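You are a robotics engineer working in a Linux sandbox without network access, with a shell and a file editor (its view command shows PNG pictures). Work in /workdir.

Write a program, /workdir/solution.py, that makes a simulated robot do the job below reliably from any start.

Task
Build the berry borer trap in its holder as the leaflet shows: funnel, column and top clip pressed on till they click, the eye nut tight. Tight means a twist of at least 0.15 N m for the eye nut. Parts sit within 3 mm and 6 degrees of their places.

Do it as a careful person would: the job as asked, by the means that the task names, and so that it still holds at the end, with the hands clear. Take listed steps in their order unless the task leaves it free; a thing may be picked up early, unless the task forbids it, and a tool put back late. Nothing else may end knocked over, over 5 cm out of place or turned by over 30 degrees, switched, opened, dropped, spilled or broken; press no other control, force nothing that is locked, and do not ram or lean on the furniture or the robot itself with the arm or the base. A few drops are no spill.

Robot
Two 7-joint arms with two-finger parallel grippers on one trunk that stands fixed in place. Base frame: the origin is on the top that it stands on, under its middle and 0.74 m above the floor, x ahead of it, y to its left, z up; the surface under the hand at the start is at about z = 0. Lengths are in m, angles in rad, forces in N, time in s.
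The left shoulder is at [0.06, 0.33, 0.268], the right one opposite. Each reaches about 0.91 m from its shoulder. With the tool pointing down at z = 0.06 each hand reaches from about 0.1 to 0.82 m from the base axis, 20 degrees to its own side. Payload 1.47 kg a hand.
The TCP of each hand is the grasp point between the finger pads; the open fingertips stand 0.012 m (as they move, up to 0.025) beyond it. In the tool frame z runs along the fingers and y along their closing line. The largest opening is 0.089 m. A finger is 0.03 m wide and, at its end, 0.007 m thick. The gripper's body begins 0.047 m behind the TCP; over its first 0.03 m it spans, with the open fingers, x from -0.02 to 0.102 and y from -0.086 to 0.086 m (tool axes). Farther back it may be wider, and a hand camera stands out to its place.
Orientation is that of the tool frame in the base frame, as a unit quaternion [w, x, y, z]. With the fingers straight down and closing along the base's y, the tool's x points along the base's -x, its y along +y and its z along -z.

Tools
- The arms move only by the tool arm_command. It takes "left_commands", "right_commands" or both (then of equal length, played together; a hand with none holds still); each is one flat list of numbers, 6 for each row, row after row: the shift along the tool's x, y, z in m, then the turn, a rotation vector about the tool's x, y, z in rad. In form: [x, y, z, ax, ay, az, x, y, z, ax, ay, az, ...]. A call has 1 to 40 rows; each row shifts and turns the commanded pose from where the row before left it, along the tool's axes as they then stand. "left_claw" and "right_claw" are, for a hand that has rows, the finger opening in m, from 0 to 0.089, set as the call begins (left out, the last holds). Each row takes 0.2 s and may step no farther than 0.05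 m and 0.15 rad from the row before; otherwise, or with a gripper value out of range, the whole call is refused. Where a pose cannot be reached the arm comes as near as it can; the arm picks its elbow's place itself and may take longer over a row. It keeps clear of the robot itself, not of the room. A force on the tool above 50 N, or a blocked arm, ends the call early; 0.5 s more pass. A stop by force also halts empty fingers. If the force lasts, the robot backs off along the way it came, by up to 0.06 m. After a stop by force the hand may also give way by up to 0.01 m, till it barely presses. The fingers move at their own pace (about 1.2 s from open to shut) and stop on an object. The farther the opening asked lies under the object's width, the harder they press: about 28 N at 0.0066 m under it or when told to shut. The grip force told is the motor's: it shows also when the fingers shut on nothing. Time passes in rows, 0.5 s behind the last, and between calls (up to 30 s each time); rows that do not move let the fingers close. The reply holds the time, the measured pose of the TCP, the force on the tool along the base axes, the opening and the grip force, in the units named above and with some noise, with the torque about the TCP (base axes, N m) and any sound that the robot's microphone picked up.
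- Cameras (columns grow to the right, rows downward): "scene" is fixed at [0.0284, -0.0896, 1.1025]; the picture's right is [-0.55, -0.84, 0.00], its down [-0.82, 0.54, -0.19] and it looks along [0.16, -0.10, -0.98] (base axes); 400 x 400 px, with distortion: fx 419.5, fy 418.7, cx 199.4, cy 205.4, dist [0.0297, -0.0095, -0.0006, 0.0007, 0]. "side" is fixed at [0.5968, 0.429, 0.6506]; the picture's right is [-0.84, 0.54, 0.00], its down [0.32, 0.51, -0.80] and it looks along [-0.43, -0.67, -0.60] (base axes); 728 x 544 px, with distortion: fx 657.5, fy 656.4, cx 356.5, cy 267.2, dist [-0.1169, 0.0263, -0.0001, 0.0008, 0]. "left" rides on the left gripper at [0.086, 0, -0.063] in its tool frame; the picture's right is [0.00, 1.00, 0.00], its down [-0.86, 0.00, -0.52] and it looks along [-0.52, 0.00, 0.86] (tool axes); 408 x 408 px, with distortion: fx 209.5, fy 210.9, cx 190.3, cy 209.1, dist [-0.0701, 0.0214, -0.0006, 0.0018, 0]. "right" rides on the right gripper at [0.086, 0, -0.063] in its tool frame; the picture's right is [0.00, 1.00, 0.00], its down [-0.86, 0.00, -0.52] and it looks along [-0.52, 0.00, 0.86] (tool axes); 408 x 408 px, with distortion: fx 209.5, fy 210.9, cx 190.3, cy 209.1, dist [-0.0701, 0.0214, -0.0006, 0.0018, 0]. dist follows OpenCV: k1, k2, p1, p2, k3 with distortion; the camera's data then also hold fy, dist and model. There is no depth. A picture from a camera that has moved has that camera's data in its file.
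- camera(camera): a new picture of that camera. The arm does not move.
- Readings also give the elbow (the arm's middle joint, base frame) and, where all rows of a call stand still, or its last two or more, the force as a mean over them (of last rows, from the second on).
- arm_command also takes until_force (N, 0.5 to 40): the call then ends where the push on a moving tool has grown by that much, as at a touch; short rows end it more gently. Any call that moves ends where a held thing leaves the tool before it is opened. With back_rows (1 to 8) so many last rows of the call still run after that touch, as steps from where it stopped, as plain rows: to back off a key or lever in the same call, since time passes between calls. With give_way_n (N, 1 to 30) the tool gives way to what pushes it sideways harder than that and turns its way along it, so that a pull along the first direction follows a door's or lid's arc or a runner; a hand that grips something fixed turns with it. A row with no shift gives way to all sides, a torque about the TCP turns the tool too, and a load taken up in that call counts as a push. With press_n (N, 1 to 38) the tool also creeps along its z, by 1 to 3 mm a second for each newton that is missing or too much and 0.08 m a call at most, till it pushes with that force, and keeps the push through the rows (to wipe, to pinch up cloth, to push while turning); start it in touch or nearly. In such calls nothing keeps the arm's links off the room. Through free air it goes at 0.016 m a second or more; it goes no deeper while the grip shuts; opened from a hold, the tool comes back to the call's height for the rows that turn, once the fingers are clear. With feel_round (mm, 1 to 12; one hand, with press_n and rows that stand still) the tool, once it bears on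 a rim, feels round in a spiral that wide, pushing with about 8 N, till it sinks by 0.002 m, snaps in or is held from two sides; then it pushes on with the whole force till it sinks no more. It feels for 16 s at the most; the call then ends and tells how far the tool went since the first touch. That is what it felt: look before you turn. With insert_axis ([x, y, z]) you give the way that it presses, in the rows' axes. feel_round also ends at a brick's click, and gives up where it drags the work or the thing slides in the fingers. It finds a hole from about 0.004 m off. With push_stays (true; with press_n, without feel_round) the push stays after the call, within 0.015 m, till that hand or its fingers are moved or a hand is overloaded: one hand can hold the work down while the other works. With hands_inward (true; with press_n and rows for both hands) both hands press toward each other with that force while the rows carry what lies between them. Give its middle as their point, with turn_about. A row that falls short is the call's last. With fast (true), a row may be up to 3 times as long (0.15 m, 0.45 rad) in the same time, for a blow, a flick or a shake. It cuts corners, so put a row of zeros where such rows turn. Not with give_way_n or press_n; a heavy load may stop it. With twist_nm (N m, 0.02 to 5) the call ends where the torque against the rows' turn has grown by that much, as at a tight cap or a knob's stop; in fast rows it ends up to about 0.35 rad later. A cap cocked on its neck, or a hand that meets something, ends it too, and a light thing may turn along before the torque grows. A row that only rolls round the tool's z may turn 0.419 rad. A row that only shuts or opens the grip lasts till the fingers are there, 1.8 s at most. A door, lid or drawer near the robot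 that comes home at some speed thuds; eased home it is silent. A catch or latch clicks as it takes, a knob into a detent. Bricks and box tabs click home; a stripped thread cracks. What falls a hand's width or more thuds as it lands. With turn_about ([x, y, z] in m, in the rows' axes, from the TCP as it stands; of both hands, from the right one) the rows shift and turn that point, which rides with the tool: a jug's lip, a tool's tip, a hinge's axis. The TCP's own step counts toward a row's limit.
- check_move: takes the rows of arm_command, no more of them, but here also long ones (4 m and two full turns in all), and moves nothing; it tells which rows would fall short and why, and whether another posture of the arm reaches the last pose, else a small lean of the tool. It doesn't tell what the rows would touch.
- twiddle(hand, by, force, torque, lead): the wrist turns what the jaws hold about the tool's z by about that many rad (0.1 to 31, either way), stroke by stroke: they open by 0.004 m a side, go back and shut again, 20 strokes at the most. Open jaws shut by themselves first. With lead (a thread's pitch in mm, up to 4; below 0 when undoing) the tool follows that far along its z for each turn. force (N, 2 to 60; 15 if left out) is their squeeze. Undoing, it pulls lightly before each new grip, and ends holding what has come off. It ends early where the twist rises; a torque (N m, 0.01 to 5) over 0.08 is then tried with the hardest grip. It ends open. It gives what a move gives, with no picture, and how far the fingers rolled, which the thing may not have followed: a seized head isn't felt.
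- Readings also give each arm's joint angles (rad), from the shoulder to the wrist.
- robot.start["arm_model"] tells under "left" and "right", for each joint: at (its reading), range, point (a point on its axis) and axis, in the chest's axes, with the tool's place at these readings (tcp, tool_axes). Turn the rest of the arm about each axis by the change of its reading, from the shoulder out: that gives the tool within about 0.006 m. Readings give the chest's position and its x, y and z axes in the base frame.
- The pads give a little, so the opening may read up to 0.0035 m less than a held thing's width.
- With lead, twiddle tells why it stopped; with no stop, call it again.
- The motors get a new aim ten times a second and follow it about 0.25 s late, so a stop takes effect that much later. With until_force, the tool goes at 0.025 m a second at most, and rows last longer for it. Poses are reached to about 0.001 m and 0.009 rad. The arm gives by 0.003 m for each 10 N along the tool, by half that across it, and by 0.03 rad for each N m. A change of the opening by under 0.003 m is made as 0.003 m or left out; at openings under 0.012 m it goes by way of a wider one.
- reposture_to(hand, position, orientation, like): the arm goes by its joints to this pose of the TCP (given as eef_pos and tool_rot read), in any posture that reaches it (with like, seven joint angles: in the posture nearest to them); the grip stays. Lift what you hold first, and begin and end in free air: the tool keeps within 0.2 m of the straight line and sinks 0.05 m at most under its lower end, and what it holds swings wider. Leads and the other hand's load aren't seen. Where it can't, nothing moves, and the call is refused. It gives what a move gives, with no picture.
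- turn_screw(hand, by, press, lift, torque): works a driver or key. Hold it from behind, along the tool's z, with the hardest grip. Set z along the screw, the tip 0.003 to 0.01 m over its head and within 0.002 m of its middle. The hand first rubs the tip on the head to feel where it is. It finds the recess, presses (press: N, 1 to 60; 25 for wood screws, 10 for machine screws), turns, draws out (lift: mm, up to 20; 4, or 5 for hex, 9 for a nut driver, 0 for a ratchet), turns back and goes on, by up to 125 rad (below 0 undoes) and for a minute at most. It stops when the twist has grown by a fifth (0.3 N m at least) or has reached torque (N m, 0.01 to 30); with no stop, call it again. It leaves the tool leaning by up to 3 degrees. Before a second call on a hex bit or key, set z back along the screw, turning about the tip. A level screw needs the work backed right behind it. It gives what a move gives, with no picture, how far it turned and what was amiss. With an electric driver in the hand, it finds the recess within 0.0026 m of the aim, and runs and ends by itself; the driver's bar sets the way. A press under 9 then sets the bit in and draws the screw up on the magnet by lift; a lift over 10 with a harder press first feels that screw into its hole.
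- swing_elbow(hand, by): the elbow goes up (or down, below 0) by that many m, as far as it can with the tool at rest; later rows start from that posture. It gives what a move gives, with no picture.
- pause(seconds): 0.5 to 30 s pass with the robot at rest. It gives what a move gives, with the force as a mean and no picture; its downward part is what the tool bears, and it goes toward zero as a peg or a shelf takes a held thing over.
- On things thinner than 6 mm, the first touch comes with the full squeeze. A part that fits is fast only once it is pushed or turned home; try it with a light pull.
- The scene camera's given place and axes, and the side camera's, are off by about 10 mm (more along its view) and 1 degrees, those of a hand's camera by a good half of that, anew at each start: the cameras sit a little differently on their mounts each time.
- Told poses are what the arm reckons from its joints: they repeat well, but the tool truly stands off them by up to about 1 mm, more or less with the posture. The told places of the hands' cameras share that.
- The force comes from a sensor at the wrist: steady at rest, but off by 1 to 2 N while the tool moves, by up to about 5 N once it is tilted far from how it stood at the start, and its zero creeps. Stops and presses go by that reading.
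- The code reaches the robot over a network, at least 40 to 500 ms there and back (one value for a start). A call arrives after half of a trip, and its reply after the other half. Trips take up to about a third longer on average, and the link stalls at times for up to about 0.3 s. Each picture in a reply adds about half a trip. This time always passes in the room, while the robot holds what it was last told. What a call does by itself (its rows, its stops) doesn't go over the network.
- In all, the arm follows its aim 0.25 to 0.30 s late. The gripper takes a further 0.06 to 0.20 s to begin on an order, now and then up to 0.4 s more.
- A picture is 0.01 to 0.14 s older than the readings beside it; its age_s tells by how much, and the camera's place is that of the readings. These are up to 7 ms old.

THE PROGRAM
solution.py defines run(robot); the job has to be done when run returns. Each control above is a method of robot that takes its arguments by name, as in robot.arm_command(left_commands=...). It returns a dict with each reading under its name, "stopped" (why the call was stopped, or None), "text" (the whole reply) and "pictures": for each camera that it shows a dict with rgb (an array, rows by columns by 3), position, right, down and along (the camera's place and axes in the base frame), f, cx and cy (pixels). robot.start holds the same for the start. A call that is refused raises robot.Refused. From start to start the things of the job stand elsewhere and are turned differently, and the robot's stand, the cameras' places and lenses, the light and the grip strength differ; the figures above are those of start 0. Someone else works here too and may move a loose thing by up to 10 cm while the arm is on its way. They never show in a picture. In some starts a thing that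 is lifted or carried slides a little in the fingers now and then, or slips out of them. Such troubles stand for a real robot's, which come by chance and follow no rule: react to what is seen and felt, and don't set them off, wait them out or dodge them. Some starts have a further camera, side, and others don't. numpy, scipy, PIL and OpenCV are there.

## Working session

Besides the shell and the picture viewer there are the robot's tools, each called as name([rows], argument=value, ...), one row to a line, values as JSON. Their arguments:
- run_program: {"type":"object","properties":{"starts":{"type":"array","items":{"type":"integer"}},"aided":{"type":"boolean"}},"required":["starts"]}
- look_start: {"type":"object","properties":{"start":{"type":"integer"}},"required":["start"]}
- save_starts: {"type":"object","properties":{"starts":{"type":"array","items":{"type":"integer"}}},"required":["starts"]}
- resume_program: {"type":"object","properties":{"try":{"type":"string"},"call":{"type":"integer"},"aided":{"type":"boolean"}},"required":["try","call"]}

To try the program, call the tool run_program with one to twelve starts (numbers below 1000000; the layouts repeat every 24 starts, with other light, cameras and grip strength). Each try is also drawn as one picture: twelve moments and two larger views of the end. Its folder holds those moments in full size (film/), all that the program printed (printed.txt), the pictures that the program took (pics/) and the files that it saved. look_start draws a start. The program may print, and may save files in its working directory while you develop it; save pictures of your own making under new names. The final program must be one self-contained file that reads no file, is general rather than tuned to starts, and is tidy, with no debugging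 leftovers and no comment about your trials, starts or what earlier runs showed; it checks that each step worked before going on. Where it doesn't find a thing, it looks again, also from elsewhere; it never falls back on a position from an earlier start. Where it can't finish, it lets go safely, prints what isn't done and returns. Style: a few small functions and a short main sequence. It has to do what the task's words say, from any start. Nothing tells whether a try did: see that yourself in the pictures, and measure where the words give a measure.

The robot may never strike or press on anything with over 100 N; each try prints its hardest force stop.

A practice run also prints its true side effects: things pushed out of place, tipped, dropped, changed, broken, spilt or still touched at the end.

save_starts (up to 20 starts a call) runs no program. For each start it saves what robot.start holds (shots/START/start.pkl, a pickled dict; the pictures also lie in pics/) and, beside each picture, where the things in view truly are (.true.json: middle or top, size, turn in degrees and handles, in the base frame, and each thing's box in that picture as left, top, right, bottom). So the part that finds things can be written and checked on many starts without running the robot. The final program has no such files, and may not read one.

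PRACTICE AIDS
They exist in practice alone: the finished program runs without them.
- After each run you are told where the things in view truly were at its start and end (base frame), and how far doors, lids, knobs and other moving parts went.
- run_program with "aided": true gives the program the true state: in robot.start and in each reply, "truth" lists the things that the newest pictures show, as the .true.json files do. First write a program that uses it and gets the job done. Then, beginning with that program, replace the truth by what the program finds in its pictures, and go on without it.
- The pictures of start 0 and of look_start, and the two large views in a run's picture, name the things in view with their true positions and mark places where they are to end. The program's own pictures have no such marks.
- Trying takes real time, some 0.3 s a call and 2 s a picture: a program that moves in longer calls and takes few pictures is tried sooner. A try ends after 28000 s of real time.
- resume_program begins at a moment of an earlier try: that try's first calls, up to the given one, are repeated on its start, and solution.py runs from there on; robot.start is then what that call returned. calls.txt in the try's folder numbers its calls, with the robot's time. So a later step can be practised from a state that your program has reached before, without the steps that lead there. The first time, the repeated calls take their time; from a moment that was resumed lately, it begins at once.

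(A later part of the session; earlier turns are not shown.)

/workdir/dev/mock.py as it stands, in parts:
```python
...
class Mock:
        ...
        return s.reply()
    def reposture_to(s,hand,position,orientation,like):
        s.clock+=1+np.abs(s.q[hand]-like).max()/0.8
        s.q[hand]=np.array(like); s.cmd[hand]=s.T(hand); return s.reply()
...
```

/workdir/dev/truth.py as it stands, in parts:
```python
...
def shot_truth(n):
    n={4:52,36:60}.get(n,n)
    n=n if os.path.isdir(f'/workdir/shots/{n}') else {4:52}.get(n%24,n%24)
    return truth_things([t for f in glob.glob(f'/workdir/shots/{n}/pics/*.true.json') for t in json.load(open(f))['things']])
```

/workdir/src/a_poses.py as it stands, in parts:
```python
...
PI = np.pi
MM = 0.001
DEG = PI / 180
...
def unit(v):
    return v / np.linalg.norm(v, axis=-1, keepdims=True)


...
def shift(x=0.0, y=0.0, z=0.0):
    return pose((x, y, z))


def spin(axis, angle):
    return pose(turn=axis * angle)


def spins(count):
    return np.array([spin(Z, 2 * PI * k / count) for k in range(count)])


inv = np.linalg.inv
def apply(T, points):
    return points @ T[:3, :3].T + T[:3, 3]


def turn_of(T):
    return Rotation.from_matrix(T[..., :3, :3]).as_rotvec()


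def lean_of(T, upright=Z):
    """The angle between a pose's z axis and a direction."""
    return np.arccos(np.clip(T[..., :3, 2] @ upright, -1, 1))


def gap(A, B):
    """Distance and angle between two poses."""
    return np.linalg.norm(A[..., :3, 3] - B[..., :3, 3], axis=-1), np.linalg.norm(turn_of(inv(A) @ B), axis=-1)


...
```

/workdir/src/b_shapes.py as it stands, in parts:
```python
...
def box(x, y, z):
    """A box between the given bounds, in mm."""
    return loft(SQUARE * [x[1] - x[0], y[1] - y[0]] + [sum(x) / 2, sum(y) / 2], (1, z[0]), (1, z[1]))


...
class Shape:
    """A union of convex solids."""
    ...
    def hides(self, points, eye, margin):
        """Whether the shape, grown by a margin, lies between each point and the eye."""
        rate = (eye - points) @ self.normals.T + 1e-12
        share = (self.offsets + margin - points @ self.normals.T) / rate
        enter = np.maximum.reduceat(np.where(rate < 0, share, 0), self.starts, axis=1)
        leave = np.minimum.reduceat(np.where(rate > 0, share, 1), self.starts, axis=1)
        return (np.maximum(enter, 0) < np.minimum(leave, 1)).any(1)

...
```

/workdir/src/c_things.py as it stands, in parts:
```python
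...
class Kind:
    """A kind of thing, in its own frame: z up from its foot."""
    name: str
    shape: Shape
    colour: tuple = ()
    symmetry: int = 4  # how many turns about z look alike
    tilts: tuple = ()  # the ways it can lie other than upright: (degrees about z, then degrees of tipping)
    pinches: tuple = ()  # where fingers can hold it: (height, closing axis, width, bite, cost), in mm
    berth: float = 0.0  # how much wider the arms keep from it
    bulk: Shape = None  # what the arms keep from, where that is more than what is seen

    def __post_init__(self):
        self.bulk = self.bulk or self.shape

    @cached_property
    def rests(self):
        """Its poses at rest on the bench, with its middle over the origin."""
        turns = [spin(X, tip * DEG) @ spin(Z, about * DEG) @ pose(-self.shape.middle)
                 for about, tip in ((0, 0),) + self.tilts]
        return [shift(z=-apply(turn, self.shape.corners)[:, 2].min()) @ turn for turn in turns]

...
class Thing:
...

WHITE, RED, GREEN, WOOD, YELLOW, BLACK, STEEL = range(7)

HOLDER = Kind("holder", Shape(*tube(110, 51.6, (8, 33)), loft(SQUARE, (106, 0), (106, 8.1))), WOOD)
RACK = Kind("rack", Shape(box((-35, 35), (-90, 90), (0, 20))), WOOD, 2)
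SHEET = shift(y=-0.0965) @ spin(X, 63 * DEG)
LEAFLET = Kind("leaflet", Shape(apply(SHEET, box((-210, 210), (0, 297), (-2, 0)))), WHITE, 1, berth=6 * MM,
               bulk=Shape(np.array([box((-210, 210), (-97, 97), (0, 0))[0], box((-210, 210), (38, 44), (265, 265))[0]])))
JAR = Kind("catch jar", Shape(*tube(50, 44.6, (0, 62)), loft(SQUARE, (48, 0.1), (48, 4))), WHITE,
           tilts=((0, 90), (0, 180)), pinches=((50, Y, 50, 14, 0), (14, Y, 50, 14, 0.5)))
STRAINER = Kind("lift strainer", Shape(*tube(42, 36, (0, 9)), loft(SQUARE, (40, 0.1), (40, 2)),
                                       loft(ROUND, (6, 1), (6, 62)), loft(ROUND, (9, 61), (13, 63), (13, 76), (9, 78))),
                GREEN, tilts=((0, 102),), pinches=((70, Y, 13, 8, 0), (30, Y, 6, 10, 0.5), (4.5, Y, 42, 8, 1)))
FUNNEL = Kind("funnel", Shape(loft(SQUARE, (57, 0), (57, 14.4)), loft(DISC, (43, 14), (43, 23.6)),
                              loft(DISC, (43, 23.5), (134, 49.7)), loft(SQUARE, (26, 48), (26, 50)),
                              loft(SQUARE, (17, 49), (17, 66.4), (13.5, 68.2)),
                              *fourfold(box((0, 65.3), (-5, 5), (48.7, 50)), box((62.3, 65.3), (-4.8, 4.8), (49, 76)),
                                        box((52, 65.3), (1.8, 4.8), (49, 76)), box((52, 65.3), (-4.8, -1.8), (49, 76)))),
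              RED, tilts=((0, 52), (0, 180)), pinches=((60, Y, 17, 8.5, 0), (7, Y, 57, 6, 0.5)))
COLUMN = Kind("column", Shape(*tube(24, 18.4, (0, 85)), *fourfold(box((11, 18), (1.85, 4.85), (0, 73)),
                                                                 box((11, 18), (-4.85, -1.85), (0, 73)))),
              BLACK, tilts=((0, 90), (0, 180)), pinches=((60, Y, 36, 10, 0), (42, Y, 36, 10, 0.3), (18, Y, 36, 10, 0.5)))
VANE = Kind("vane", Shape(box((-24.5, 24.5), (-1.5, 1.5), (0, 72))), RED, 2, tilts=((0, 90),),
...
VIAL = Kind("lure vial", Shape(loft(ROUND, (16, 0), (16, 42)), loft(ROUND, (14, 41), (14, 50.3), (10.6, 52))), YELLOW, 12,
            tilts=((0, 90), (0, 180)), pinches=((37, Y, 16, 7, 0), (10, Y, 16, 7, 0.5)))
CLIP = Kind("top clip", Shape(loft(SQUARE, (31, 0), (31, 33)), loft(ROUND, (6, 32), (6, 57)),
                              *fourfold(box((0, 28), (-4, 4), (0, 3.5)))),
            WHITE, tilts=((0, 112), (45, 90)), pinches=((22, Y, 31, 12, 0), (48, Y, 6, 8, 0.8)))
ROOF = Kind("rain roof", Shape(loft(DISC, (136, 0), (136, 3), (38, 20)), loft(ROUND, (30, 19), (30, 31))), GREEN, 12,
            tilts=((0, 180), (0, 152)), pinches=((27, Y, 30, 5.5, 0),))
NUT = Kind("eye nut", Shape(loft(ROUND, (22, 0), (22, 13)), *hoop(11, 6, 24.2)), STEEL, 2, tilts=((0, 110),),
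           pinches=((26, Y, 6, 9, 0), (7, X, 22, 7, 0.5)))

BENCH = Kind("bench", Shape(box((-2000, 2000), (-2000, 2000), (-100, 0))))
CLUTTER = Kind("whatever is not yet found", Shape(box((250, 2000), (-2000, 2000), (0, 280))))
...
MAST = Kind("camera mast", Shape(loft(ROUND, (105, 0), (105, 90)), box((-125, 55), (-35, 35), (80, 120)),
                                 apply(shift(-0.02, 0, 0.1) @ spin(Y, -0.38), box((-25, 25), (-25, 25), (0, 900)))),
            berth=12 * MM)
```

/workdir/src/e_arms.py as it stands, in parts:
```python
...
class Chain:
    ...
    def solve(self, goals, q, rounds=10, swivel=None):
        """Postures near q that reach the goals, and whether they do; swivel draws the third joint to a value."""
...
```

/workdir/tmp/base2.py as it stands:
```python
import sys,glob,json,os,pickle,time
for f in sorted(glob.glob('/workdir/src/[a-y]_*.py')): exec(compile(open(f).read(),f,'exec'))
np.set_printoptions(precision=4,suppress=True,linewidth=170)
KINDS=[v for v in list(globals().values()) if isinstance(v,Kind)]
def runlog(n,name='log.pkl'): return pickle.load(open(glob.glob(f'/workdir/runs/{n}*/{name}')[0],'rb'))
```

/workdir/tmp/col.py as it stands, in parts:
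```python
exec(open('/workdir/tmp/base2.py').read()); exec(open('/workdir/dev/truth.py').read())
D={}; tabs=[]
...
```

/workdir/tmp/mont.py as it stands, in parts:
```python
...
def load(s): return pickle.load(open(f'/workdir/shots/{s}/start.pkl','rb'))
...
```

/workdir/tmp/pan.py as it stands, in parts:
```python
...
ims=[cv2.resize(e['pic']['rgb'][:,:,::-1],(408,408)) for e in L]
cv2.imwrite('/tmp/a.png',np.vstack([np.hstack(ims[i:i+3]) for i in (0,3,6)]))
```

```bash
cd /workdir; python3 - <<'E'
s=open('src/c_things.py').read()
s=s.replace('''WHITE, RED, GREEN, WOOD, YELLOW, BLACK, STEEL = range(7)
''','''# Colours against the bench's, as logarithms of brightness, red to green and yellow to blue: (mean, spread).
WHITE = (0.5, -0.11, -0.17), (0.45, 0.07, 0.08)
BLACK = (-0.6, -0.11, -0.2), (0.3, 0.07, 0.09)
STEEL = (0.05, -0.17, -0.29), (0.4, 0.07, 0.1)
GREEN = (-0.2, -0.6, -0.05), (0.5, 0.22, 0.15)
RED = (-0.4, 0.85, 0.32), (0.5, 0.3, 0.2)
YELLOW = (-0.1, 0.04, 0.7), (0.5, 0.1, 0.28)
WOOD = (0.45, 0.08, 0.3), (0.3, 0.1, 0.13)
''')
s=s.replace('''    tilts: tuple = ()  # the ways it can lie other than upright: (degrees about z, then degrees of tipping)''','''    tilts: tuple = ((0, 0),)  # the ways it can lie, the usual one first: degrees about z, then degrees of tipping''')
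s=s.replace('''        turns = [spin(X, tip * DEG) @ spin(Z, about * DEG) @ pose(-self.shape.middle)
                 for about, tip in ((0, 0),) + self.tilts]''','''        turns = [spin(X, tip * DEG) @ spin(Z, about * DEG) @ pose(-self.shape.middle) for about, tip in self.tilts]''')
s=s.replace('tilts=((0, 90), (0, 180)), pinches=((60, Y, 36','tilts=((0, 90), (45, 90), (0, 0), (0, 180)), pinches=((60, Y, 36')
s=s.replace('tilts=((0, 90), (0, 180))','tilts=((0, 0), (0, 90), (0, 180))')
s=s.replace('tilts=((0, 102),)','tilts=((0, 0), (0, 102))').replace('tilts=((0, 52), (0, 180))','tilts=((0, 0), (0, 52), (0, 180))')
s=s.replace('tilts=((0, 112), (45, 90))','tilts=((0, 0), (0, 112), (45, 90))').replace('tilts=((0, 180), (0, 152))','tilts=((0, 0), (0, 152), (0, 180))').replace('tilts=((0, 110),)','tilts=((0, 110), (0, 0))')
open('src/c_things.py','w').write(s)
E
cat > src/d_sight.py <<'E'


# ---------------------------------------------------------------- sight

class Slack:
    """How far some things, or a camera, may be off along and about the axes of a frame."""

    def __init__(self, metres, degrees, frame=None, things=()):
        self.spread = np.r_[np.broadcast_to(metres, 3), np.broadcast_to(degrees, 3) * DEG]
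        self.frame, self.things = frame, things
        self.found = np.zeros(6)  # the correction so far, in units of the spread

    @property
    def pose(self):
        return pose(*(self.found * self.spread).reshape(2, 3))

    def correct(self, step):
        before = self.pose
        self.found = self.found + step
        for thing in self.things:
            thing.pose = self.frame @ self.pose @ inv(self.frame @ before) @ thing.pose


def sample(image, pixels):
    """The image's values at some pixels, interpolated."""
    flat = pixels.reshape(-1, pixels.shape[-2], 2).astype(np.float32)
    values = cv2.remap(image, flat, None, cv2.INTER_LINEAR, borderMode=cv2.BORDER_REPLICATE)
    return values.reshape(pixels.shape[:-1] + image.shape[2:])


class View:
    """A picture, with the robot as it stood."""

    def __init__(self, picture, mount, robot_balls):
        self.image = cv2.GaussianBlur(picture["rgb"].astype(np.float32), (0, 0), 0.6)
        axes = Rotation.from_matrix(np.c_[picture["right"], picture["down"], picture["along"]])
        self.told, self.mount, self.drift = pose(picture["position"], axes.as_matrix()), mount, Slack(0.5 * MM, 0.1)
        self.lens = np.array([[picture["f"], 0, picture["cx"]], [0, picture["fy"], picture["cy"]], [0, 0, 1]])
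        self.distortion = np.array(picture["dist"], float)
        grid = np.mgrid[1.5:self.image.shape[0]:4, 1.5:self.image.shape[1]:4][::-1].transpose(1, 2, 0)
        rays = cv2.undistortPoints(grid.reshape(-1, 1, 2), self.lens, self.distortion).reshape(grid.shape)
        rays = unit(np.dstack([rays, np.ones(grid.shape[:2])])) @ self.pose[:3, :3].T
        centres = robot_balls[:, :3] - self.eye
        along = rays @ centres.T
        struck = (along > 0) & ((centres ** 2).sum(1) - along ** 2 < (robot_balls[:, 3] + MM) ** 2)
        self.robot_depth = np.where(struck, along, 9).min(-1)
        colours = self.colours(self.image[2::4, 2::4])
        bench = (rays[..., 2] < -0.4) & (self.robot_depth == 9) & (np.abs(colours - BENCH.colour[0]) < BENCH.colour[1]).all(-1)
        self.bench_colour = np.median(np.vstack([colours[bench], np.tile(BENCH.colour[0], (50, 1))]), 0)

    @property
    def pose(self):
        return self.told @ self.mount.pose @ self.drift.pose

    @property
    def eye(self):
        return self.pose[:3, 3]

    @staticmethod
    def colours(rgb):
        return np.log(rgb + 8) @ np.array([[1 / 3, 1, 0.5], [1 / 3, -1, 0.5], [1 / 3, 0, -1]], np.float32)

    def likeness(self, colour, pixels):
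        """How much the picture has a colour at some pixels, from 0 to 1."""
        off = (self.colours(sample(self.image, pixels)) - self.bench_colour - colour[0]) / colour[1]
        return 1 / (1 + ((off ** 2).sum(-1) / 3) ** 3)

    def project(self, points):
        """The pixels of some points, and whether the picture shows them unhidden by the robot."""
        local = apply(inv(self.pose), points)
        x, y = (local[..., i] / np.maximum(local[..., 2], MM) for i in (0, 1))
        k1, k2, p1, p2, k3 = self.distortion
        r = np.minimum(x * x + y * y, 3)
        gain = 1 + r * (k1 + r * (k2 + r * k3))
        u = (x * gain + 2 * p1 * x * y + p2 * (r + 2 * x * x)) * self.lens[0, 0] + self.lens[0, 2]
        v = (y * gain + 2 * p2 * x * y + p1 * (r + 2 * y * y)) * self.lens[1, 1] + self.lens[1, 2]
        shown = (local[..., 2] > 0.02) & (u > 2) & (v > 2) & (u < self.image.shape[1] - 3) & (v < self.image.shape[0] - 3)
        depth = self.robot_depth[(v * shown / 4).astype(int), (u * shown / 4).astype(int)]
        return np.stack([u, v], -1), shown & ((local ** 2).sum(-1) < depth ** 2)

    def shows(self, points, things):
        """Whether the picture shows some points, unhidden by the robot and by some things."""
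        shown, eye = self.project(points)[1], self.eye
        rays = unit(points - eye)
        for thing in things:
            shape, frame = thing.kind.shape, inv(thing.pose)
            near = shown & (np.linalg.norm(np.cross(rays, thing.middle - eye), axis=1) < shape.radius)
            if near.any():
                shown[near] = ~shape.hides(apply(frame, points[near]), apply(frame, eye), -0.1 * MM)
        return shown

    def outline(self, thing, others):
        """The points of a thing's outline that show, their pixels, and the outline's normals there."""
        points, along = thing.kind.shape.outline(apply(inv(thing.pose), self.eye))
        points, along = apply(thing.pose, points), along @ thing.pose[:3, :3].T
        shown = self.shows(points, [other for other in others if other is not thing])
        pixels = self.project(points[shown])[0]
        tangents = self.project(points[shown] + 0.1 * MM * along[shown])[0] - pixels
        return points[shown], pixels, unit(tangents[:, ::-1] * [1, -1] + 1e-12)

    @cached_property
    def edges(self):
        """For each pixel, how much it lies on an edge, as a vector at twice the angle of the edge's normal."""
        scale = np.linalg.norm(self.image, axis=2, keepdims=True) + 40
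        gx, gy = (cv2.Scharr(self.image, -1, *order) / (32 * scale) for order in ((1, 0), (0, 1)))
        doubled = np.dstack([(gx * gx - gy * gy).sum(2), 2 * (gx * gy).sum(2)])
        strength = np.sqrt(np.linalg.norm(doubled, axis=2)) + 1e-6
        return doubled / (strength * (cv2.dilate(strength, np.ones((3, 3))) + 0.02))[..., None]

    def nearest_edges(self, pixels, normals, reach):
        """How far along each normal the best edge lies, and how clear it is."""
        steps = np.arange(-reach - 1, reach + 1.01, 0.5)
        line = pixels[:, None] + steps[:, None] * normals[:, None]
        profile = sum(sample(self.image, line + k * normals[:, None, ::-1] * [1, -1]) for k in (-1, 0, 1)) / 3
        slope = np.linalg.norm(profile[:, 2:] - profile[:, :-2], axis=-1)
        before, here, after = slope[:, :-2], slope[:, 1:-1], slope[:, 2:]
        contrast = (here >= before) * (here > after) * here / (np.linalg.norm(profile[:, 2:-2], axis=-1) + 40)
        offsets = steps[2:-2] + 0.25 * (before - after) / np.minimum(before - 2 * here + after, -1e-6)
        best = np.arange(len(pixels)), (np.sqrt(contrast) * np.exp(-(steps[2:-2] / reach) ** 2)).argmax(1)
        return np.clip(offsets[best], -reach, reach), np.minimum(contrast[best] / 0.1, 1) ** 2


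def fit(views, things, slacks, others, reaches=(4, 2.5, 1.5, 1.5)):
    """Correct the slacks, and each view's drift, till the things' outlines lie on the pictures' edges."""
    slacks = list(slacks) + [view.drift for view in views]
    for reach in reaches:
        blocks = []
        for view, thing in itertools.product(views, things):
            points, pixels, normals = view.outline(thing, others)
            if len(points) < 5:
                continue
            moved = view.project(points + 0.01 * MM * np.eye(3)[:, None])[0]
            gradient = ((moved - pixels) * normals).sum(-1).T / (0.01 * MM)
            rows = np.zeros((len(points), len(slacks), 6))
            for i, slack in enumerate(slacks):
                if thing in slack.things or slack in (view.mount, view.drift):
                    frame, sense = (slack.frame, 1) if slack.things else (view.pose, -1)
                    levers = np.stack([gradient, np.cross(points - frame[:3, 3], gradient)], 1) @ frame[:3, :3]
                    rows[:, i] = sense * levers.reshape(-1, 6) * slack.spread
            blocks.append((rows.reshape(len(points), -1), *view.nearest_edges(pixels, normals, reach)))
        if not blocks:
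            return
        rows, offsets, clarity = map(np.concatenate, zip(*blocks))
        found, step = np.concatenate([slack.found for slack in slacks]), np.zeros(rows.shape[1])
        for scale in np.array([2, 1, 1, 1]) * max(0.5, reach / 4):
            weighted = rows.T * (clarity / (1 + ((offsets - rows @ step) / scale) ** 2) ** 2 / (3 * scale) ** 2)
            step = np.linalg.solve(weighted @ rows + np.eye(len(step)), weighted @ offsets - found)
        for slack, part in zip(slacks, step.reshape(-1, 6)):
            slack.correct(part)


def agreement(thing, views, others, shifts=np.zeros((1, 3)), blurs=None):
    """How well a thing's outline and colour agree with the pictures, from 0 to 1, for each of some shifts."""
    sums, counts = np.zeros((2, len(shifts))), np.zeros((2, 1))
    for i, view in enumerate(views):
        points, _, normals = view.outline(thing, others)
        filling = apply(thing.pose, thing.kind.shape.filling)
        filling = filling[view.shows(filling, [other for other in others if other is not thing])]
        if len(points) > 4 and len(filling):
            (x, y), stride = normals.T, len(points) // 120 + 1 if blurs else 1
            edges = sample(blurs[i] if blurs else view.edges, view.project(points[::stride] + shifts[:, None])[0])
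            sums[0] += stride * (edges * np.c_[x * x - y * y, 2 * x * y][::stride]).sum((1, 2))
            sums[1] += view.likeness(thing.kind.colour, view.project(filling + shifts[:, None])[0]).sum(1)
            counts += [[len(points)], [len(filling)]]
    outline, colour = sums / (counts + [[20], [3]])
    return outline * (0.25 + 0.75 * np.minimum(colour / 0.6, 1))


def search(thing, views, others, frame, span, turn, loose):
    """Try a thing's poses across a frame's x-y plane and about its z axis, fit the best; returns its agreement."""
    start, step = thing.pose, max(span / 5, 2 * MM)
    offsets = np.arange(-round(span / step), round(span / step) + 1) * step
    shifts = np.array(list(itertools.product(offsets, offsets))) @ frame[:3, :2].T
    angles = np.linspace(-turn, turn, 2 * int(np.ceil(turn / max(2 * step / thing.kind.shape.radius, 0.07))) + 1)
    turned = [frame @ spin(Z, angle) @ inv(frame) @ start for angle in angles]
    widths = [step * view.lens[0, 0] / np.linalg.norm(thing.middle - view.eye) for view in views]
    blurs = [cv2.GaussianBlur(view.edges, (0, 0), 0.6 * width) for view, width in zip(views, widths)]
    scores = np.array([agreement(Thing(thing.kind, T), views, [o for o in others if o is not thing], shifts, blurs)
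                       for T in turned]).reshape(len(angles), len(offsets), len(offsets))
    scores[scores < ndimage.maximum_filter(scores, 3)] = 0
    results = [(0.0, start)]
    for best in np.argsort(-scores, axis=None)[:4]:
        if scores.flat[best] > 0.6 * scores.max() > 0:
            thing.pose = pose(shifts[best % len(shifts)]) @ turned[best // len(shifts)]
            for view in views:
                view.drift.found = np.zeros(6)
            reach = round(1.5 + np.median(widths))
            fit(views, [thing], [Slack(*loose, pose(thing.middle, frame[:3, :3]), [thing])], others,
                (reach, reach, 2.5, 1.5))
            results.append((agreement(thing, views, others)[0], thing.pose))
    rating, thing.pose = max(results, key=lambda result: result[0])
    return rating


def likely_spots(kind, rest, views, others):
    """The places on the bench where the pictures best show a patch of a kind's colour and size."""
    step, height = max(4 * MM, kind.shape.radius / 10), apply(rest, kind.shape.filling)[:, 2].mean()
    grid = np.mgrid[-0.25:1.05:step, -0.9:0.6:step]
    points = np.dstack([*grid, np.full(grid[0].shape, height)])
    votes, counts = np.zeros((2, *grid[0].shape))
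    for view in views:
        covered = np.zeros(view.image.shape[:2], np.uint8)
        for other in others:
            for solid in other.kind.shape.solids:
                corners = apply(other.pose, solid.reshape(-1, 3))
                if apply(inv(view.pose), corners)[:, 2].min() > 0.02:
                    cv2.fillConvexPoly(covered, cv2.convexHull(view.project(corners)[0].round().astype(np.int32)), 1)
        pixels, shown = view.project(points)
        shown &= sample(cv2.dilate(covered, None), pixels) == 0
        weight = shown / ((points - view.eye) ** 2).sum(-1)
        votes += weight * view.likeness(kind.colour, pixels)
        counts += weight
    votes /= counts + 2
    size = kind.shape.radius / step
    patches = ndimage.gaussian_filter(votes, 0.3 * size) - ndimage.gaussian_filter(votes, size)
    patches[patches < ndimage.maximum_filter(patches, int(size) + 2)] = 0
    best = np.argsort(-patches, axis=None)[:5]
    return points.reshape(-1, 3)[best[patches.flat[best] > 0.02]] * [1, 1, 0]


ON_BENCH = (0.02, 0.02, 0.3 * MM), (0.3, 0.3, 20)
SURE, PLAUSIBLE = 0.5, 0.3  # agreements


def best_views(point, views, others, count=4):
    """The nearest of the views that show a point."""
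    showing = [view for view in views if view.shows(point[None], others)[0]]
    return sorted(showing, key=lambda view: np.linalg.norm(view.eye - point))[:count]


def find_on_bench(kind, views, others, rests):
    """The thing of a kind that agrees best with the pictures, and its agreement."""
    results = [(0.0, None)]
    for rest in rests:
        for spot in likely_spots(kind, rest, views, others):
            thing = Thing(kind, pose(spot) @ rest)
            turn = PI / kind.symmetry if lean_of(rest) % PI < 0.01 else PI
            span = 0.008 + 0.25 * kind.shape.radius
            near = best_views(thing.middle, views, others)
            results.append((search(thing, near, others, pose(spot), span, turn, ON_BENCH) if near else 0, thing))
            if results[-1][0] > SURE:
                return results[-1]
    return max(results, key=lambda result: result[0])
E
python3 - <<'E'
s=open('/workdir/src/c_things.py').read()
s=s.replace('BENCH = Kind("bench", Shape(box((-2000, 2000), (-2000, 2000), (-100, 0))))','BENCH = Kind("bench", Shape(box((-2000, 2000), (-2000, 2000), (-100, 0))), ((4.7, 0.1, 0.17), (0.6, 0.11, 0.15)))')
open('/workdir/src/c_things.py','w').write(s)
E
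cat >> tmp/base2.py <<'E'
exec(open('/workdir/dev/truth.py').read())
def overlay(v,things,others=None,scale=2,crop=None,rot=True,label=''):
    im=cv2.resize((255*(np.clip(v.image[:,:,::-1],0,255)/255.)**0.8).astype(np.uint8),None,fx=scale,fy=scale,interpolation=cv2.INTER_CUBIC)
    for t in things:
        for u in v.outline(t,things if others is None else others)[1]: cv2.circle(im,tuple(int(round(8*((x+0.5)*scale-0.5))) for x in u),6,(255,255,0),-1,shift=3)
    if crop is not None:
        c=v.project(np.array(crop[0])[None])[0][0]; r=crop[1]; im=cv2.getRectSubPix(im,(int(2*r*scale),)*2,tuple(map(float,(c+0.5)*scale)))
    if rot and v.pose[2,1]>0: im=im[::-1,::-1]
    im=im.copy(); cv2.putText(im,str(label),(3,14),0,0.45,(0,255,255),1); return im
def montage(ims,cols,out='/tmp/a.png'):
    H=max(i.shape[0] for i in ims); W=max(i.shape[1] for i in ims)
    ims=[cv2.copyMakeBorder(i,0,H-i.shape[0],0,W-i.shape[1],0) for i in ims]
    while len(ims)%cols: ims.append(np.zeros_like(ims[0]))
    cv2.imwrite(out,np.vstack([np.hstack(ims[i:i+cols]) for i in range(0,len(ims),cols)]))
E
cat > tmp/sv.py <<'E'
exec(open('/workdir/tmp/base2.py').read())
SURE=9
def survey(f):
    n=int(f.split('start')[1].split('/')[0]); L=pickle.load(open(f,'rb')); th=shot_truth(n)
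    M={h:Slack((4*MM,4*MM,10*MM),0.7) for h in('left','right')}
    V=[View(e['pic'],M[e['cam']],e['hands']) for e in L if e['cam'] in M]
    found=[]; fixed=[Thing(MAST,np.eye(4))]; out=[]
    for k in (FUNNEL,HOLDER,LEAFLET,ROOF,RACK,JAR,COLUMN,CLIP,STRAINER,VIAL,NUT):
        t0=time.time()
        rest=k.rests[0]; res=[]
        for spot in likely_spots(k,rest,V,found+fixed):
            t=Thing(k,pose(spot)@rest); near=best_views(t.middle,V,found+fixed)
            turn = PI / k.symmetry if lean_of(rest) % PI < 0.01 else PI
            res.append((search(t,near,found+fixed,pose(spot),0.008+0.25*k.shape.radius,turn,ON_BENCH) if near else 0,t))
        if not res: out.append(k.name+' NONE'); continue
        i=int(np.argmax([r[0] for r in res])); t=res[i][1]; found.append(t)
        tt=[x for x in th if x.kind is k]
        err=np.linalg.norm(t.middle-tt[0].middle)*1000 if tt else -1
        ang=min(gap(t.pose@s,tt[0].pose)[1] for s in spins(k.symmetry))/DEG if tt else -1
        out.append(f"{k.name[-6:]:6} {i} {res[i][0]:.2f}/{max([0]+[r[0] for r in res if np.linalg.norm(r[1].middle-t.middle)>0.01]):.2f} {err:.0f}mm {ang:.0f}d {time.time()-t0:.1f}s")
        if k in(HOLDER,NUT):
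            g=[x for x in found if x.kind is not LEAFLET]
            fit(V,g,[*M.values()]+[Slack(*ON_BENCH,pose(x.middle),[x]) for x in g],found+fixed,(5,4,2.5,1.5,1.5))
    print(n,' | '.join(out)); print('   ',*[np.round(m.found*m.spread/np.r_[[MM]*3,[DEG]*3],1) for m in M.values()])
    return V,found
if __name__=='__main__':
    for f in sorted(glob.glob('runs/01[78]_start'+sys.argv[1]+'/log.pkl')): V,found=survey(f)
    montage([overlay(v,found,scale=1.5,rot=False) for v in V[1::2]],2)
E
python3 tmp/sv.py 12
```

```text
12 funnel 0 0.18/0.05 2mm 1d 2.3s | holder 1 0.24/0.10 -1mm -1d 3.0s | eaflet 1 0.37/0.37 714mm 31d 2.8s | n roof 0 0.59/0.13 1mm 1d 0.9s | rack   0 0.33/0.14 1mm 0d 1.9s | ch jar 1 0.48/0.12 1mm 1d 2.2s | column 0 0.32/0.14 2mm 0d 4.0s | p clip 0 0.46/0.08 1mm 0d 2.2s | rainer 0 0.33/0.13 3mm 1d 2.2s | e vial 0 0.37/0.03 1mm 6d 0.8s | ye nut 0 0.35/0.12 2mm 14d 3.5s
    [ -0.6  -2.3 -12.    0.1   0.4  -0.1] [ 3.7  2.3 -8.2 -0.7 -0.1  0.2]
```

```bash
cd /workdir; cat > tmp/t2.py <<'E'
__name__='x'; exec(open('/workdir/tmp/sv.py').read())
V,found=survey('runs/018_start12/log.pkl'); th=shot_truth(12)
lf=[t for t in th if t.kind is LEAFLET][0]; found=[t for t in found if t.kind is not LEAFLET]+[lf]
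print(agreement(lf,V,found))
montage([overlay(V[i],found,scale=1.5,rot=False) for i in (0,3,4,5)],2)
E
python3 tmp/t2.py
```

```text
12 funnel 0 0.18/0.05 2mm 1d 1.7s | holder 1 0.24/0.10 -1mm -1d 2.2s | eaflet 1 0.37/0.37 714mm 31d 3.1s | n roof 0 0.59/0.13 1mm 1d 0.9s | rack   0 0.33/0.14 1mm 0d 1.9s | ch jar 1 0.48/0.12 1mm 1d 2.0s | column 0 0.32/0.14 2mm 0d 4.0s | p clip 0 0.46/0.08 1mm 0d 1.9s | rainer 0 0.33/0.13 3mm 1d 1.6s | e vial 0 0.37/0.03 1mm 6d 0.6s | ye nut 0 0.35/0.12 2mm 14d 3.4s
    [ -0.6  -2.3 -12.    0.1   0.4  -0.1] [ 3.7  2.3 -8.2 -0.7 -0.1  0.2]
[0.3836]
```

View /tmp/a.png

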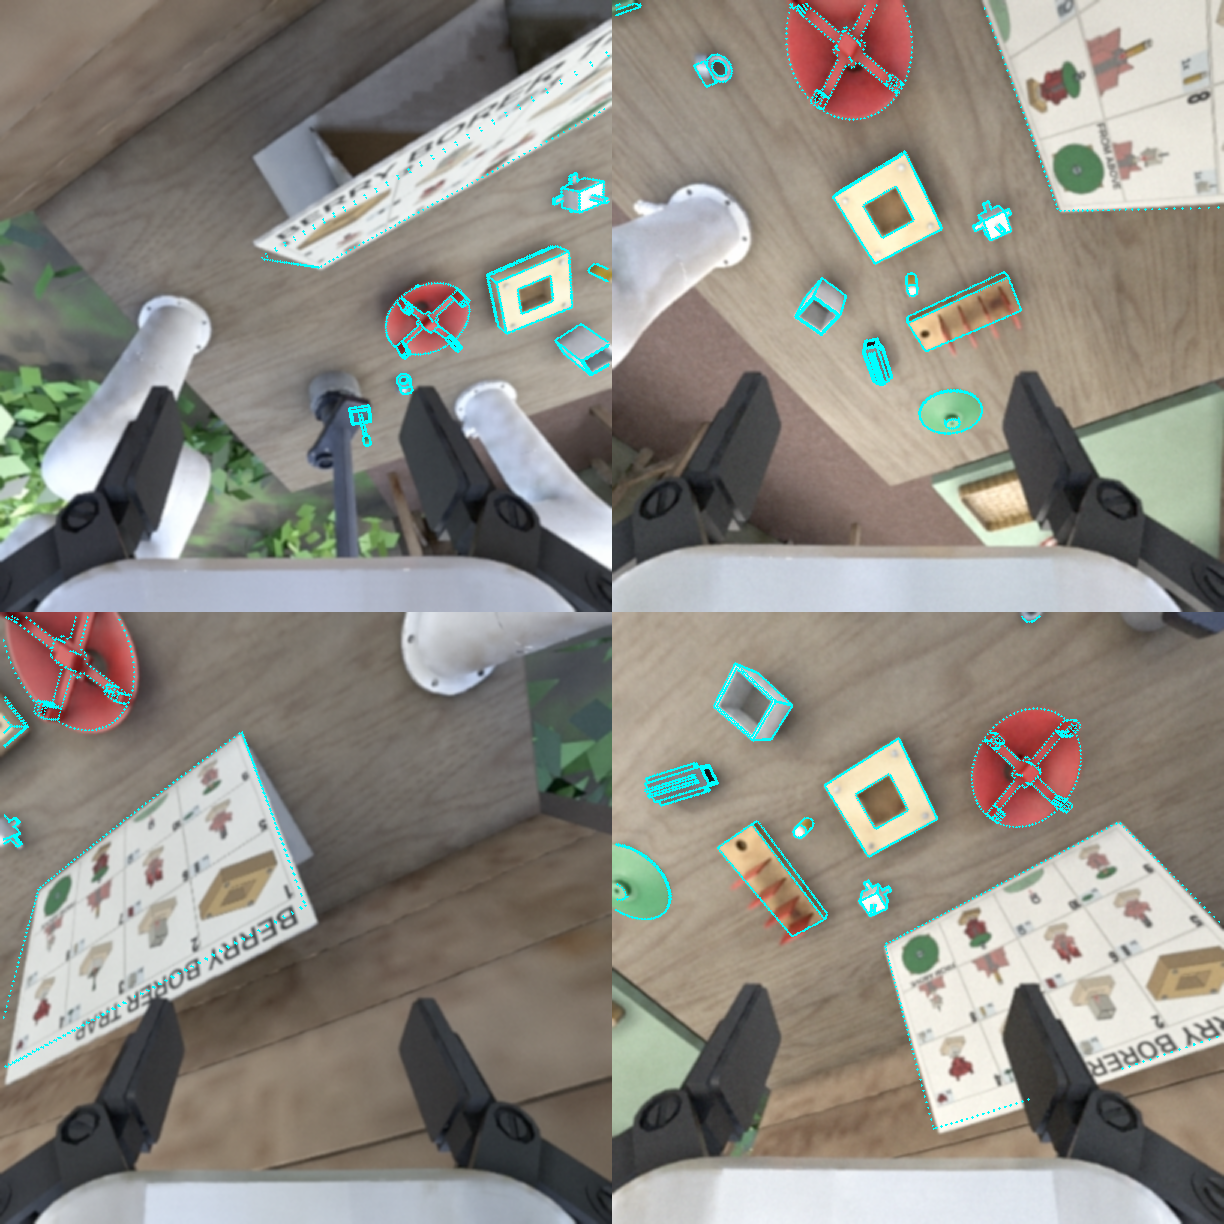

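```bash
cd /workdir; cat > tmp/t3.py <<'E'
exec(open('/workdir/tmp/base2.py').read())
D=[]
for f in sorted(glob.glob('runs/01[78]_start*/log.pkl'))[:7]:
    n=int(f.split('start')[1].split('/')[0]); L=pickle.load(open(f,'rb')); th=shot_truth(n)
    M={h:Slack((4*MM,4*MM,10*MM),0.7) for h in('left','right')}
    V=[View(e['pic'],M[e['cam']],e['hands']) for e in L if e['cam'] in M]
    g=[t for t in th if t.kind is not LEAFLET]
    fit(V,g,[*M.values()]+[Slack(0.5*MM,0.3,pose(x.middle),[x]) for x in g],th,(6,5,4,2.5,1.5,1.5))
    print(n,*[np.round(m.found*m.spread/np.r_[[MM]*3,[DEG]*3],1) for m in M.values()],{t.kind.name[-4:]:round(float(agreement(t,best_views(t.middle,V,[]),th)[0]),2) for t in g})
    D.append((V,th,[t for t in th if t.kind is LEAFLET][0]))
for ln in (297,303,309):
  k=Kind('l',Shape(box((-210,210),(0,ln),(-2,0))),WHITE)
  for V,th,lf in D[:4]:
    t=Thing(k,lf.pose@shift(y=-0.0965)@spin(X,60*DEG)); fit(V,[t],[Slack(0.01,3,t.pose,[t])],[],(8,6,4,2.5,1.5))
    R=inv(lf.pose)@t.pose; print(ln,R[:3,3]*1000,turn_of(R)/DEG,agreement(t,V,[]))
E
python3 tmp/t3.py
```

```text
1 [ 0.7 -2.6 -4.2  0.  -0.   0. ] [-3.   0.2 -2.1  0.1  0.3  0.3] {' jar': 0.51, 'iner': 0.35, 'vane': 0.44, 'vial': 0.4, 'roof': 0.64, 'nnel': 0.39, 'lumn': 0.4, 'clip': 0.38, ' nut': 0.52, 'rack': 0.58}
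0 [ 2.2 -1.3 -1.7  0.3 -0.2 -0.1] [ 1.9  5.3 -0.5  0.2  0.5 -0.5] {' jar': 0.25, 'iner': 0.11, 'vane': 0.15, 'vial': -0.01, 'roof': 0.44, 'nnel': 0.38, 'lumn': 0.23, 'clip': 0.05, ' nut': 0.03, 'rack': 0.29}
10 [-2.8  1.   7.  -0.6  0.2 -0.2] [ 0.5 -0.5 -5.4  0.2  0.5  0. ] {' jar': 0.56, 'iner': 0.41, 'vane': 0.45, 'vial': 0.43, 'roof': 0.62, 'nnel': 0.4, 'lumn': 0.36, 'clip': 0.44, ' nut': 0.32, 'rack': 0.44}
12 [ -1.9  -3.5 -13.8   0.1   0.5  -0.1] [ 3.9  2.6 -9.7 -0.7 -0.1  0.3] {' jar': 0.47, 'iner': 0.2, 'vane': 0.48, 'vial': 0.33, 'roof': 0.59, 'nnel': 0.41, 'lumn': 0.33, 'clip': 0.46, ' nut': 0.37, 'rack': 0.47}
19 [-3.1  0.9 -4.1 -0.6 -0.4  0.3] [ 0.3 -0.5 -9.7  0.2  0.1 -0.1] {' jar': 0.52, 'iner': 0.39, 'vane': 0.5, 'vial': 0.51, 'roof': 0.59, 'nnel': 0.41, 'lumn': 0.36, 'clip': 0.29, ' nut': 0.4, 'rack': 0.46}
2 [ 2.4 -1.   7.5 -0.1 -0.  -0. ] [2.  2.  6.7 0.  0.3 0.1] {' jar': 0.45, 'iner': 0.38, 'vane': 0.43, 'vial': 0.2, 'roof': 0.58, 'nnel': 0.41, 'lumn': 0.37, 'clip': 0.46, ' nut': 0.42, 'rack': 0.46}
21 [  5.9  -2.5 -14.4  -0.2   0.2   0.1] [-4.  -0.9  4.2 -0.7 -0.3  0.1] {' jar': 0.45, 'iner': 0.37, 'vane': 0.43, 'vial': 0.53, 'roof': 0.57, 'nnel': 0.36, 'lumn': 0.19, 'clip': 0.39, ' nut': 0.34, 'rack': 0.35}
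297 [  0.2024 -95.684    2.3221] [60.7381 -0.1058  0.344 ] [0.6884]
297 [ -0.412  -96.6487   1.8775] [61.4454 -0.3606  0.2003] [0.4478]
297 [  0.0575 -95.2371   2.0741] [60.8373 -0.0366  0.3208] [0.6148]
297 [  0.6489 -96.9298   9.3139] [59.3277  0.1021  0.3481] [0.6752]
303 [ -0.049  -96.0714   3.1813] [60.5588  0.0128  0.3114] [0.7614]
303 [ -0.671  -97.2515   3.4092] [61.1483 -0.3778  0.1566] [0.5093]
303 [ -0.3433 -95.4176   2.8291] [60.6499  0.0872  0.2368] [0.7508]
303 [  0.9691 -97.0863   5.2056] [60.0499  0.1274  0.4299] [0.7147]
309 [  1.8742 -92.688   -4.3993] [61.4699 -0.5332  0.4042] [0.7069]
309 [ -1.0403 -97.5258   4.4734] [61.0198 -0.3208  0.0717] [0.5147]
309 [  0.8143 -94.137   -4.7735] [61.9422  0.1382  0.2695] [0.645]
309 [  1.3631 -96.6447   1.7575] [60.8775 -0.0545  0.5309] [0.6494]
```

```bash
cd /workdir; python3 - <<'E'
s=open('src/c_things.py').read()
s=s.replace('SHEET = shift(y=-0.0965) @ spin(X, 63 * DEG)','SHEET = shift(0, -0.0962, 0.003) @ spin(X, 60.7 * DEG)').replace('(-210, 210), (0, 297), (-2, 0)','(-210, 210), (0, 302), (-2, 0)').replace('(38, 44), (265, 265)','(50, 56), (267, 267)')
s=s.replace('''        return [shift(z=-apply(turn''','''        return [shift(z=-apply(turn''')
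open('src/c_things.py','w').write(s)
s=open('src/d_sight.py').read()
s=s.replace('''def best_views(point, views, others, count=4):
    """The nearest of the views that show a point."""
    showing = [view for view in views if view.shows(point[None], others)[0]]
    return sorted(showing, key=lambda view: np.linalg.norm(view.eye - point))[:count]
''','''def best_views(thing, views, others):
    """The nearest of the views that show much of a thing."""
    filling, others = apply(thing.pose, thing.kind.shape.filling), [other for other in others if other is not thing]
    showing = [view for view in views if view.shows(filling, others).mean() > 0.3]
    return sorted(showing, key=lambda view: np.linalg.norm(view.eye - thing.middle))[:4 + int(20 * thing.kind.shape.radius)]
''').replace('best_views(thing.middle, views, others)','best_views(thing, views, others)')
open('src/d_sight.py','w').write(s)
s=open('tmp/sv.py').read()
s=s.replace('best_views(t.middle,','best_views(t,').replace('(FUNNEL,HOLDER,LEAFLET,','(LEAFLET,HOLDER,FUNNEL,').replace('(5,4,2.5,1.5,1.5)','(9,7,5,4,2.5,1.5,1.5)').replace('k in(HOLDER,NUT)','k in(HOLDER,FUNNEL,NUT)').replace('if x.kind is not LEAFLET','')
s=s.replace("""f"{k.name[-6:]:6} {i} {res[i][0]:.2f}/{max([0]+[r[0] for r in res if np.linalg.norm(r[1].middle-t.middle)>0.01]):.2f} {err:.0f}mm {ang:.0f}d {time.time()-t0:.1f}s\"""","""f"{k.name[-4:]:4} {i} {100*res[i][0]:.0f}/{100*max([0]+[r[0] for r in res if np.linalg.norm(r[1].middle-t.middle)>0.01]):.0f}"+(f" {err:.0f}mm {ang:.0f}d" if err>3 or (ang>4 and k.symmetry<12) else '')""")
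open('tmp/sv.py','w').write(s)
E
export OMP_NUM_THREADS=1 OPENBLAS_NUM_THREADS=1; (python3 tmp/sv.py '[012]' > /tmp/o1; python3 tmp/sv.py '[1]?' >>/tmp/o1) & (python3 tmp/sv.py '[23]?' > /tmp/o2;  python3 tmp/sv.py 8 >> /tmp/o2); wait; cat /tmp/o1 /tmp/o2
```

```text
1 flet 0 60/37 | lder 1 57/19 | nnel 0 36/4 | roof 0 64/17 | rack 0 37/24 21mm 0d |  jar 1 54/16 | lumn 0 40/14 | clip 0 39/10 | iner 0 35/7 | vial 0 40/3 |  nut 0 49/15
    [ 1.  -3.1 -2.9  0.  -0.  -0. ] [-3.1  0.2 -0.3  0.2  0.3  0.3]
0 flet 0 42/25 7mm 0d | lder 1 18/13 | nnel 0 39/5 | roof 0 61/8 | rack 0 34/7 21mm 0d |  jar 1 49/18 | lumn 0 35/17 | clip 0 39/10 | iner 0 39/12 | vial 0 40/15 |  nut 0 45/14
    [ 2.8 -0.9 -0.8  0.4 -0.2 -0.3] [ 1.5  3.4 17.2 -0.2  0.7  0.5]
2 flet 0 57/24 4mm 0d | lder 1 29/14 | nnel 0 39/5 | roof 0 57/12 | rack 0 29/7 21mm 0d |  jar 1 46/25 | lumn 0 37/18 | clip 0 47/9 | iner 0 38/12 | vial 1 22/13 |  nut 0 42/16
    [ 2.7 -0.6  8.6 -0.   0.  -0.1] [ 1.9  1.4  8.1 -0.   0.3 -0. ]
10 flet 2 31/20 846mm 12d | lder 1 35/11 | nnel 0 41/5 | roof 0 60/12 | rack 0 23/10 26mm 0d |  jar 1 56/14 | lumn 0 36/14 | clip 0 45/11 | iner 0 41/16 | vial 0 44/16 |  nut 0 34/12
    [-3.1  0.9  7.4 -0.6  0.3 -0.3] [ 0.5 -0.9 -4.9  0.2  0.5 -0.1]
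12 flet 0 38/35 3mm 3d | lder 1 19/11 | nnel 0 41/6 | roof 0 59/12 | rack 0 27/22 12mm 0d |  jar 1 48/26 | lumn 0 32/27 | clip 0 46/11 | iner 0 33/5 3mm 1d | vial 0 36/19 |  nut 0 39/18 4mm 28d
    [ -1.9  -1.9 -14.2   0.3   0.5  -0.2] [ 3.8  2.  -7.8 -0.7 -0.1  0.1]
19 flet 0 41/32 9mm 1d | lder 1 32/18 | nnel 0 42/5 | roof 0 55/19 | rack 3 32/25 722mm 23d |  jar 4 52/11 | lumn 0 37/20 | clip 0 29/11 | iner 0 40/11 | vial 0 53/12 |  nut 0 46/18
    [-1.3  2.4 -4.1 -0.4 -0.7  0.2] [ 0.4 -1.5 -8.4  0.2  0.1 -0.2]
21 flet 0 40/28 8mm 1d | lder 1 26/13 | nnel 0 37/10 | roof 0 58/22 3mm 5d | rack 0 16/13 33mm 0d |  jar 1 46/11 | lumn 0 27/16 4mm 0d | clip 0 40/10 | iner 0 38/20 | vial 0 50/10 |  nut 0 34/22
    [  5.6  -2.9 -13.8  -0.1   0.3   0.1] [-4.3 -0.5  6.6 -0.5 -0.3  0.1]
29 flet 0 45/26 5mm 1d | lder 1 26/13 | nnel 0 42/5 | roof 0 59/8 | rack 0 30/11 21mm 0d |  jar 3 52/13 | lumn 0 42/14 | clip 0 43/7 | iner 0 41/9 | vial 0 42/14 |  nut 0 46/26
    [-1.1 -3.1  3.5 -0.1 -0.4  0.6] [ 4.2  4.6  5.8 -0.1 -0.7  0.1]
30 flet 0 57/24 | lder 1 32/14 | nnel 0 44/5 | roof 0 60/8 | rack 0 31/14 21mm 0d |  jar 3 51/13 | lumn 0 39/21 | clip 0 39/17 | iner 0 38/11 | vial 0 27/17 |  nut 0 43/23
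    [ 1.9 -0.1  0.1  0.1 -0.2 -0. ] [-0.1  0.5  4.4 -0.3  0.3 -0. ]
31 flet 0 40/24 13mm 1d | lder 1 27/21 | nnel 0 41/4 | roof 0 62/8 | rack 0 38/20 22mm 0d |  jar 3 50/24 | lumn 0 41/15 | clip 0 44/12 | iner 0 40/7 | vial 0 48/4 |  nut 0 40/21
    [-5.4 -6.2  3.2  0.4  0.3 -0.1] [ 5.2  2.8  5.5  0.1 -0.   0.5]
8 flet 0 49/24 7mm 2d | lder 2 28/21 | nnel 0 41/5 | roof 0 64/16 | rack 0 33/28 22mm 0d |  jar 2 54/14 | lumn 0 36/19 | clip 0 44/9 | iner 0 35/12 | vial 0 59/5 |  nut 0 40/14
    [-1.6  2.3  9.9  0.3  0.1 -0.4] [ 4.3  1.5 -3.3 -0.2  0.3 -0.8]
```

```bash
cd /workdir; cat > tmp/t2.py <<'E'
__name__='x'; exec(open('/workdir/tmp/sv.py').read())
ims=[]
for n in (1,0,21,19):
    V,found=survey(glob.glob(f'runs/01[78]_start{n}/log.pkl')[0]); th=shot_truth(n)
    r=[t for t in th if t.kind is RACK][0]; f=[t for t in found if t.kind is RACK][0]; print((inv(r.pose)@f.pose)[:3,3])
    for v in best_views(r,V,[])[:3]: ims.append(overlay(v,[r],th,scale=3,crop=(r.middle,60),label=n))
montage(ims,3)
E
python3 tmp/t2.py | grep -v flet
```

```text
    [ 1.  -3.1 -2.9  0.  -0.  -0. ] [-3.1  0.2 -0.3  0.2  0.3  0.3]
[-0.001  -0.0209 -0.0003]
    [ 2.8 -0.9 -0.8  0.4 -0.2 -0.3] [ 1.5  3.4 17.2 -0.2  0.7  0.5]
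[-0.0015 -0.0152 -0.0001]
    [  5.6  -2.9 -13.8  -0.1   0.3   0.1] [-4.3 -0.5  6.6 -0.5 -0.3  0.1]
[-0.003  -0.0512 -0.    ]
    [-1.3  2.4 -4.1 -0.4 -0.7  0.2] [ 0.4 -1.5 -8.4  0.2  0.1 -0.2]
[ 0.7196 -0.1505  0.    ]
```

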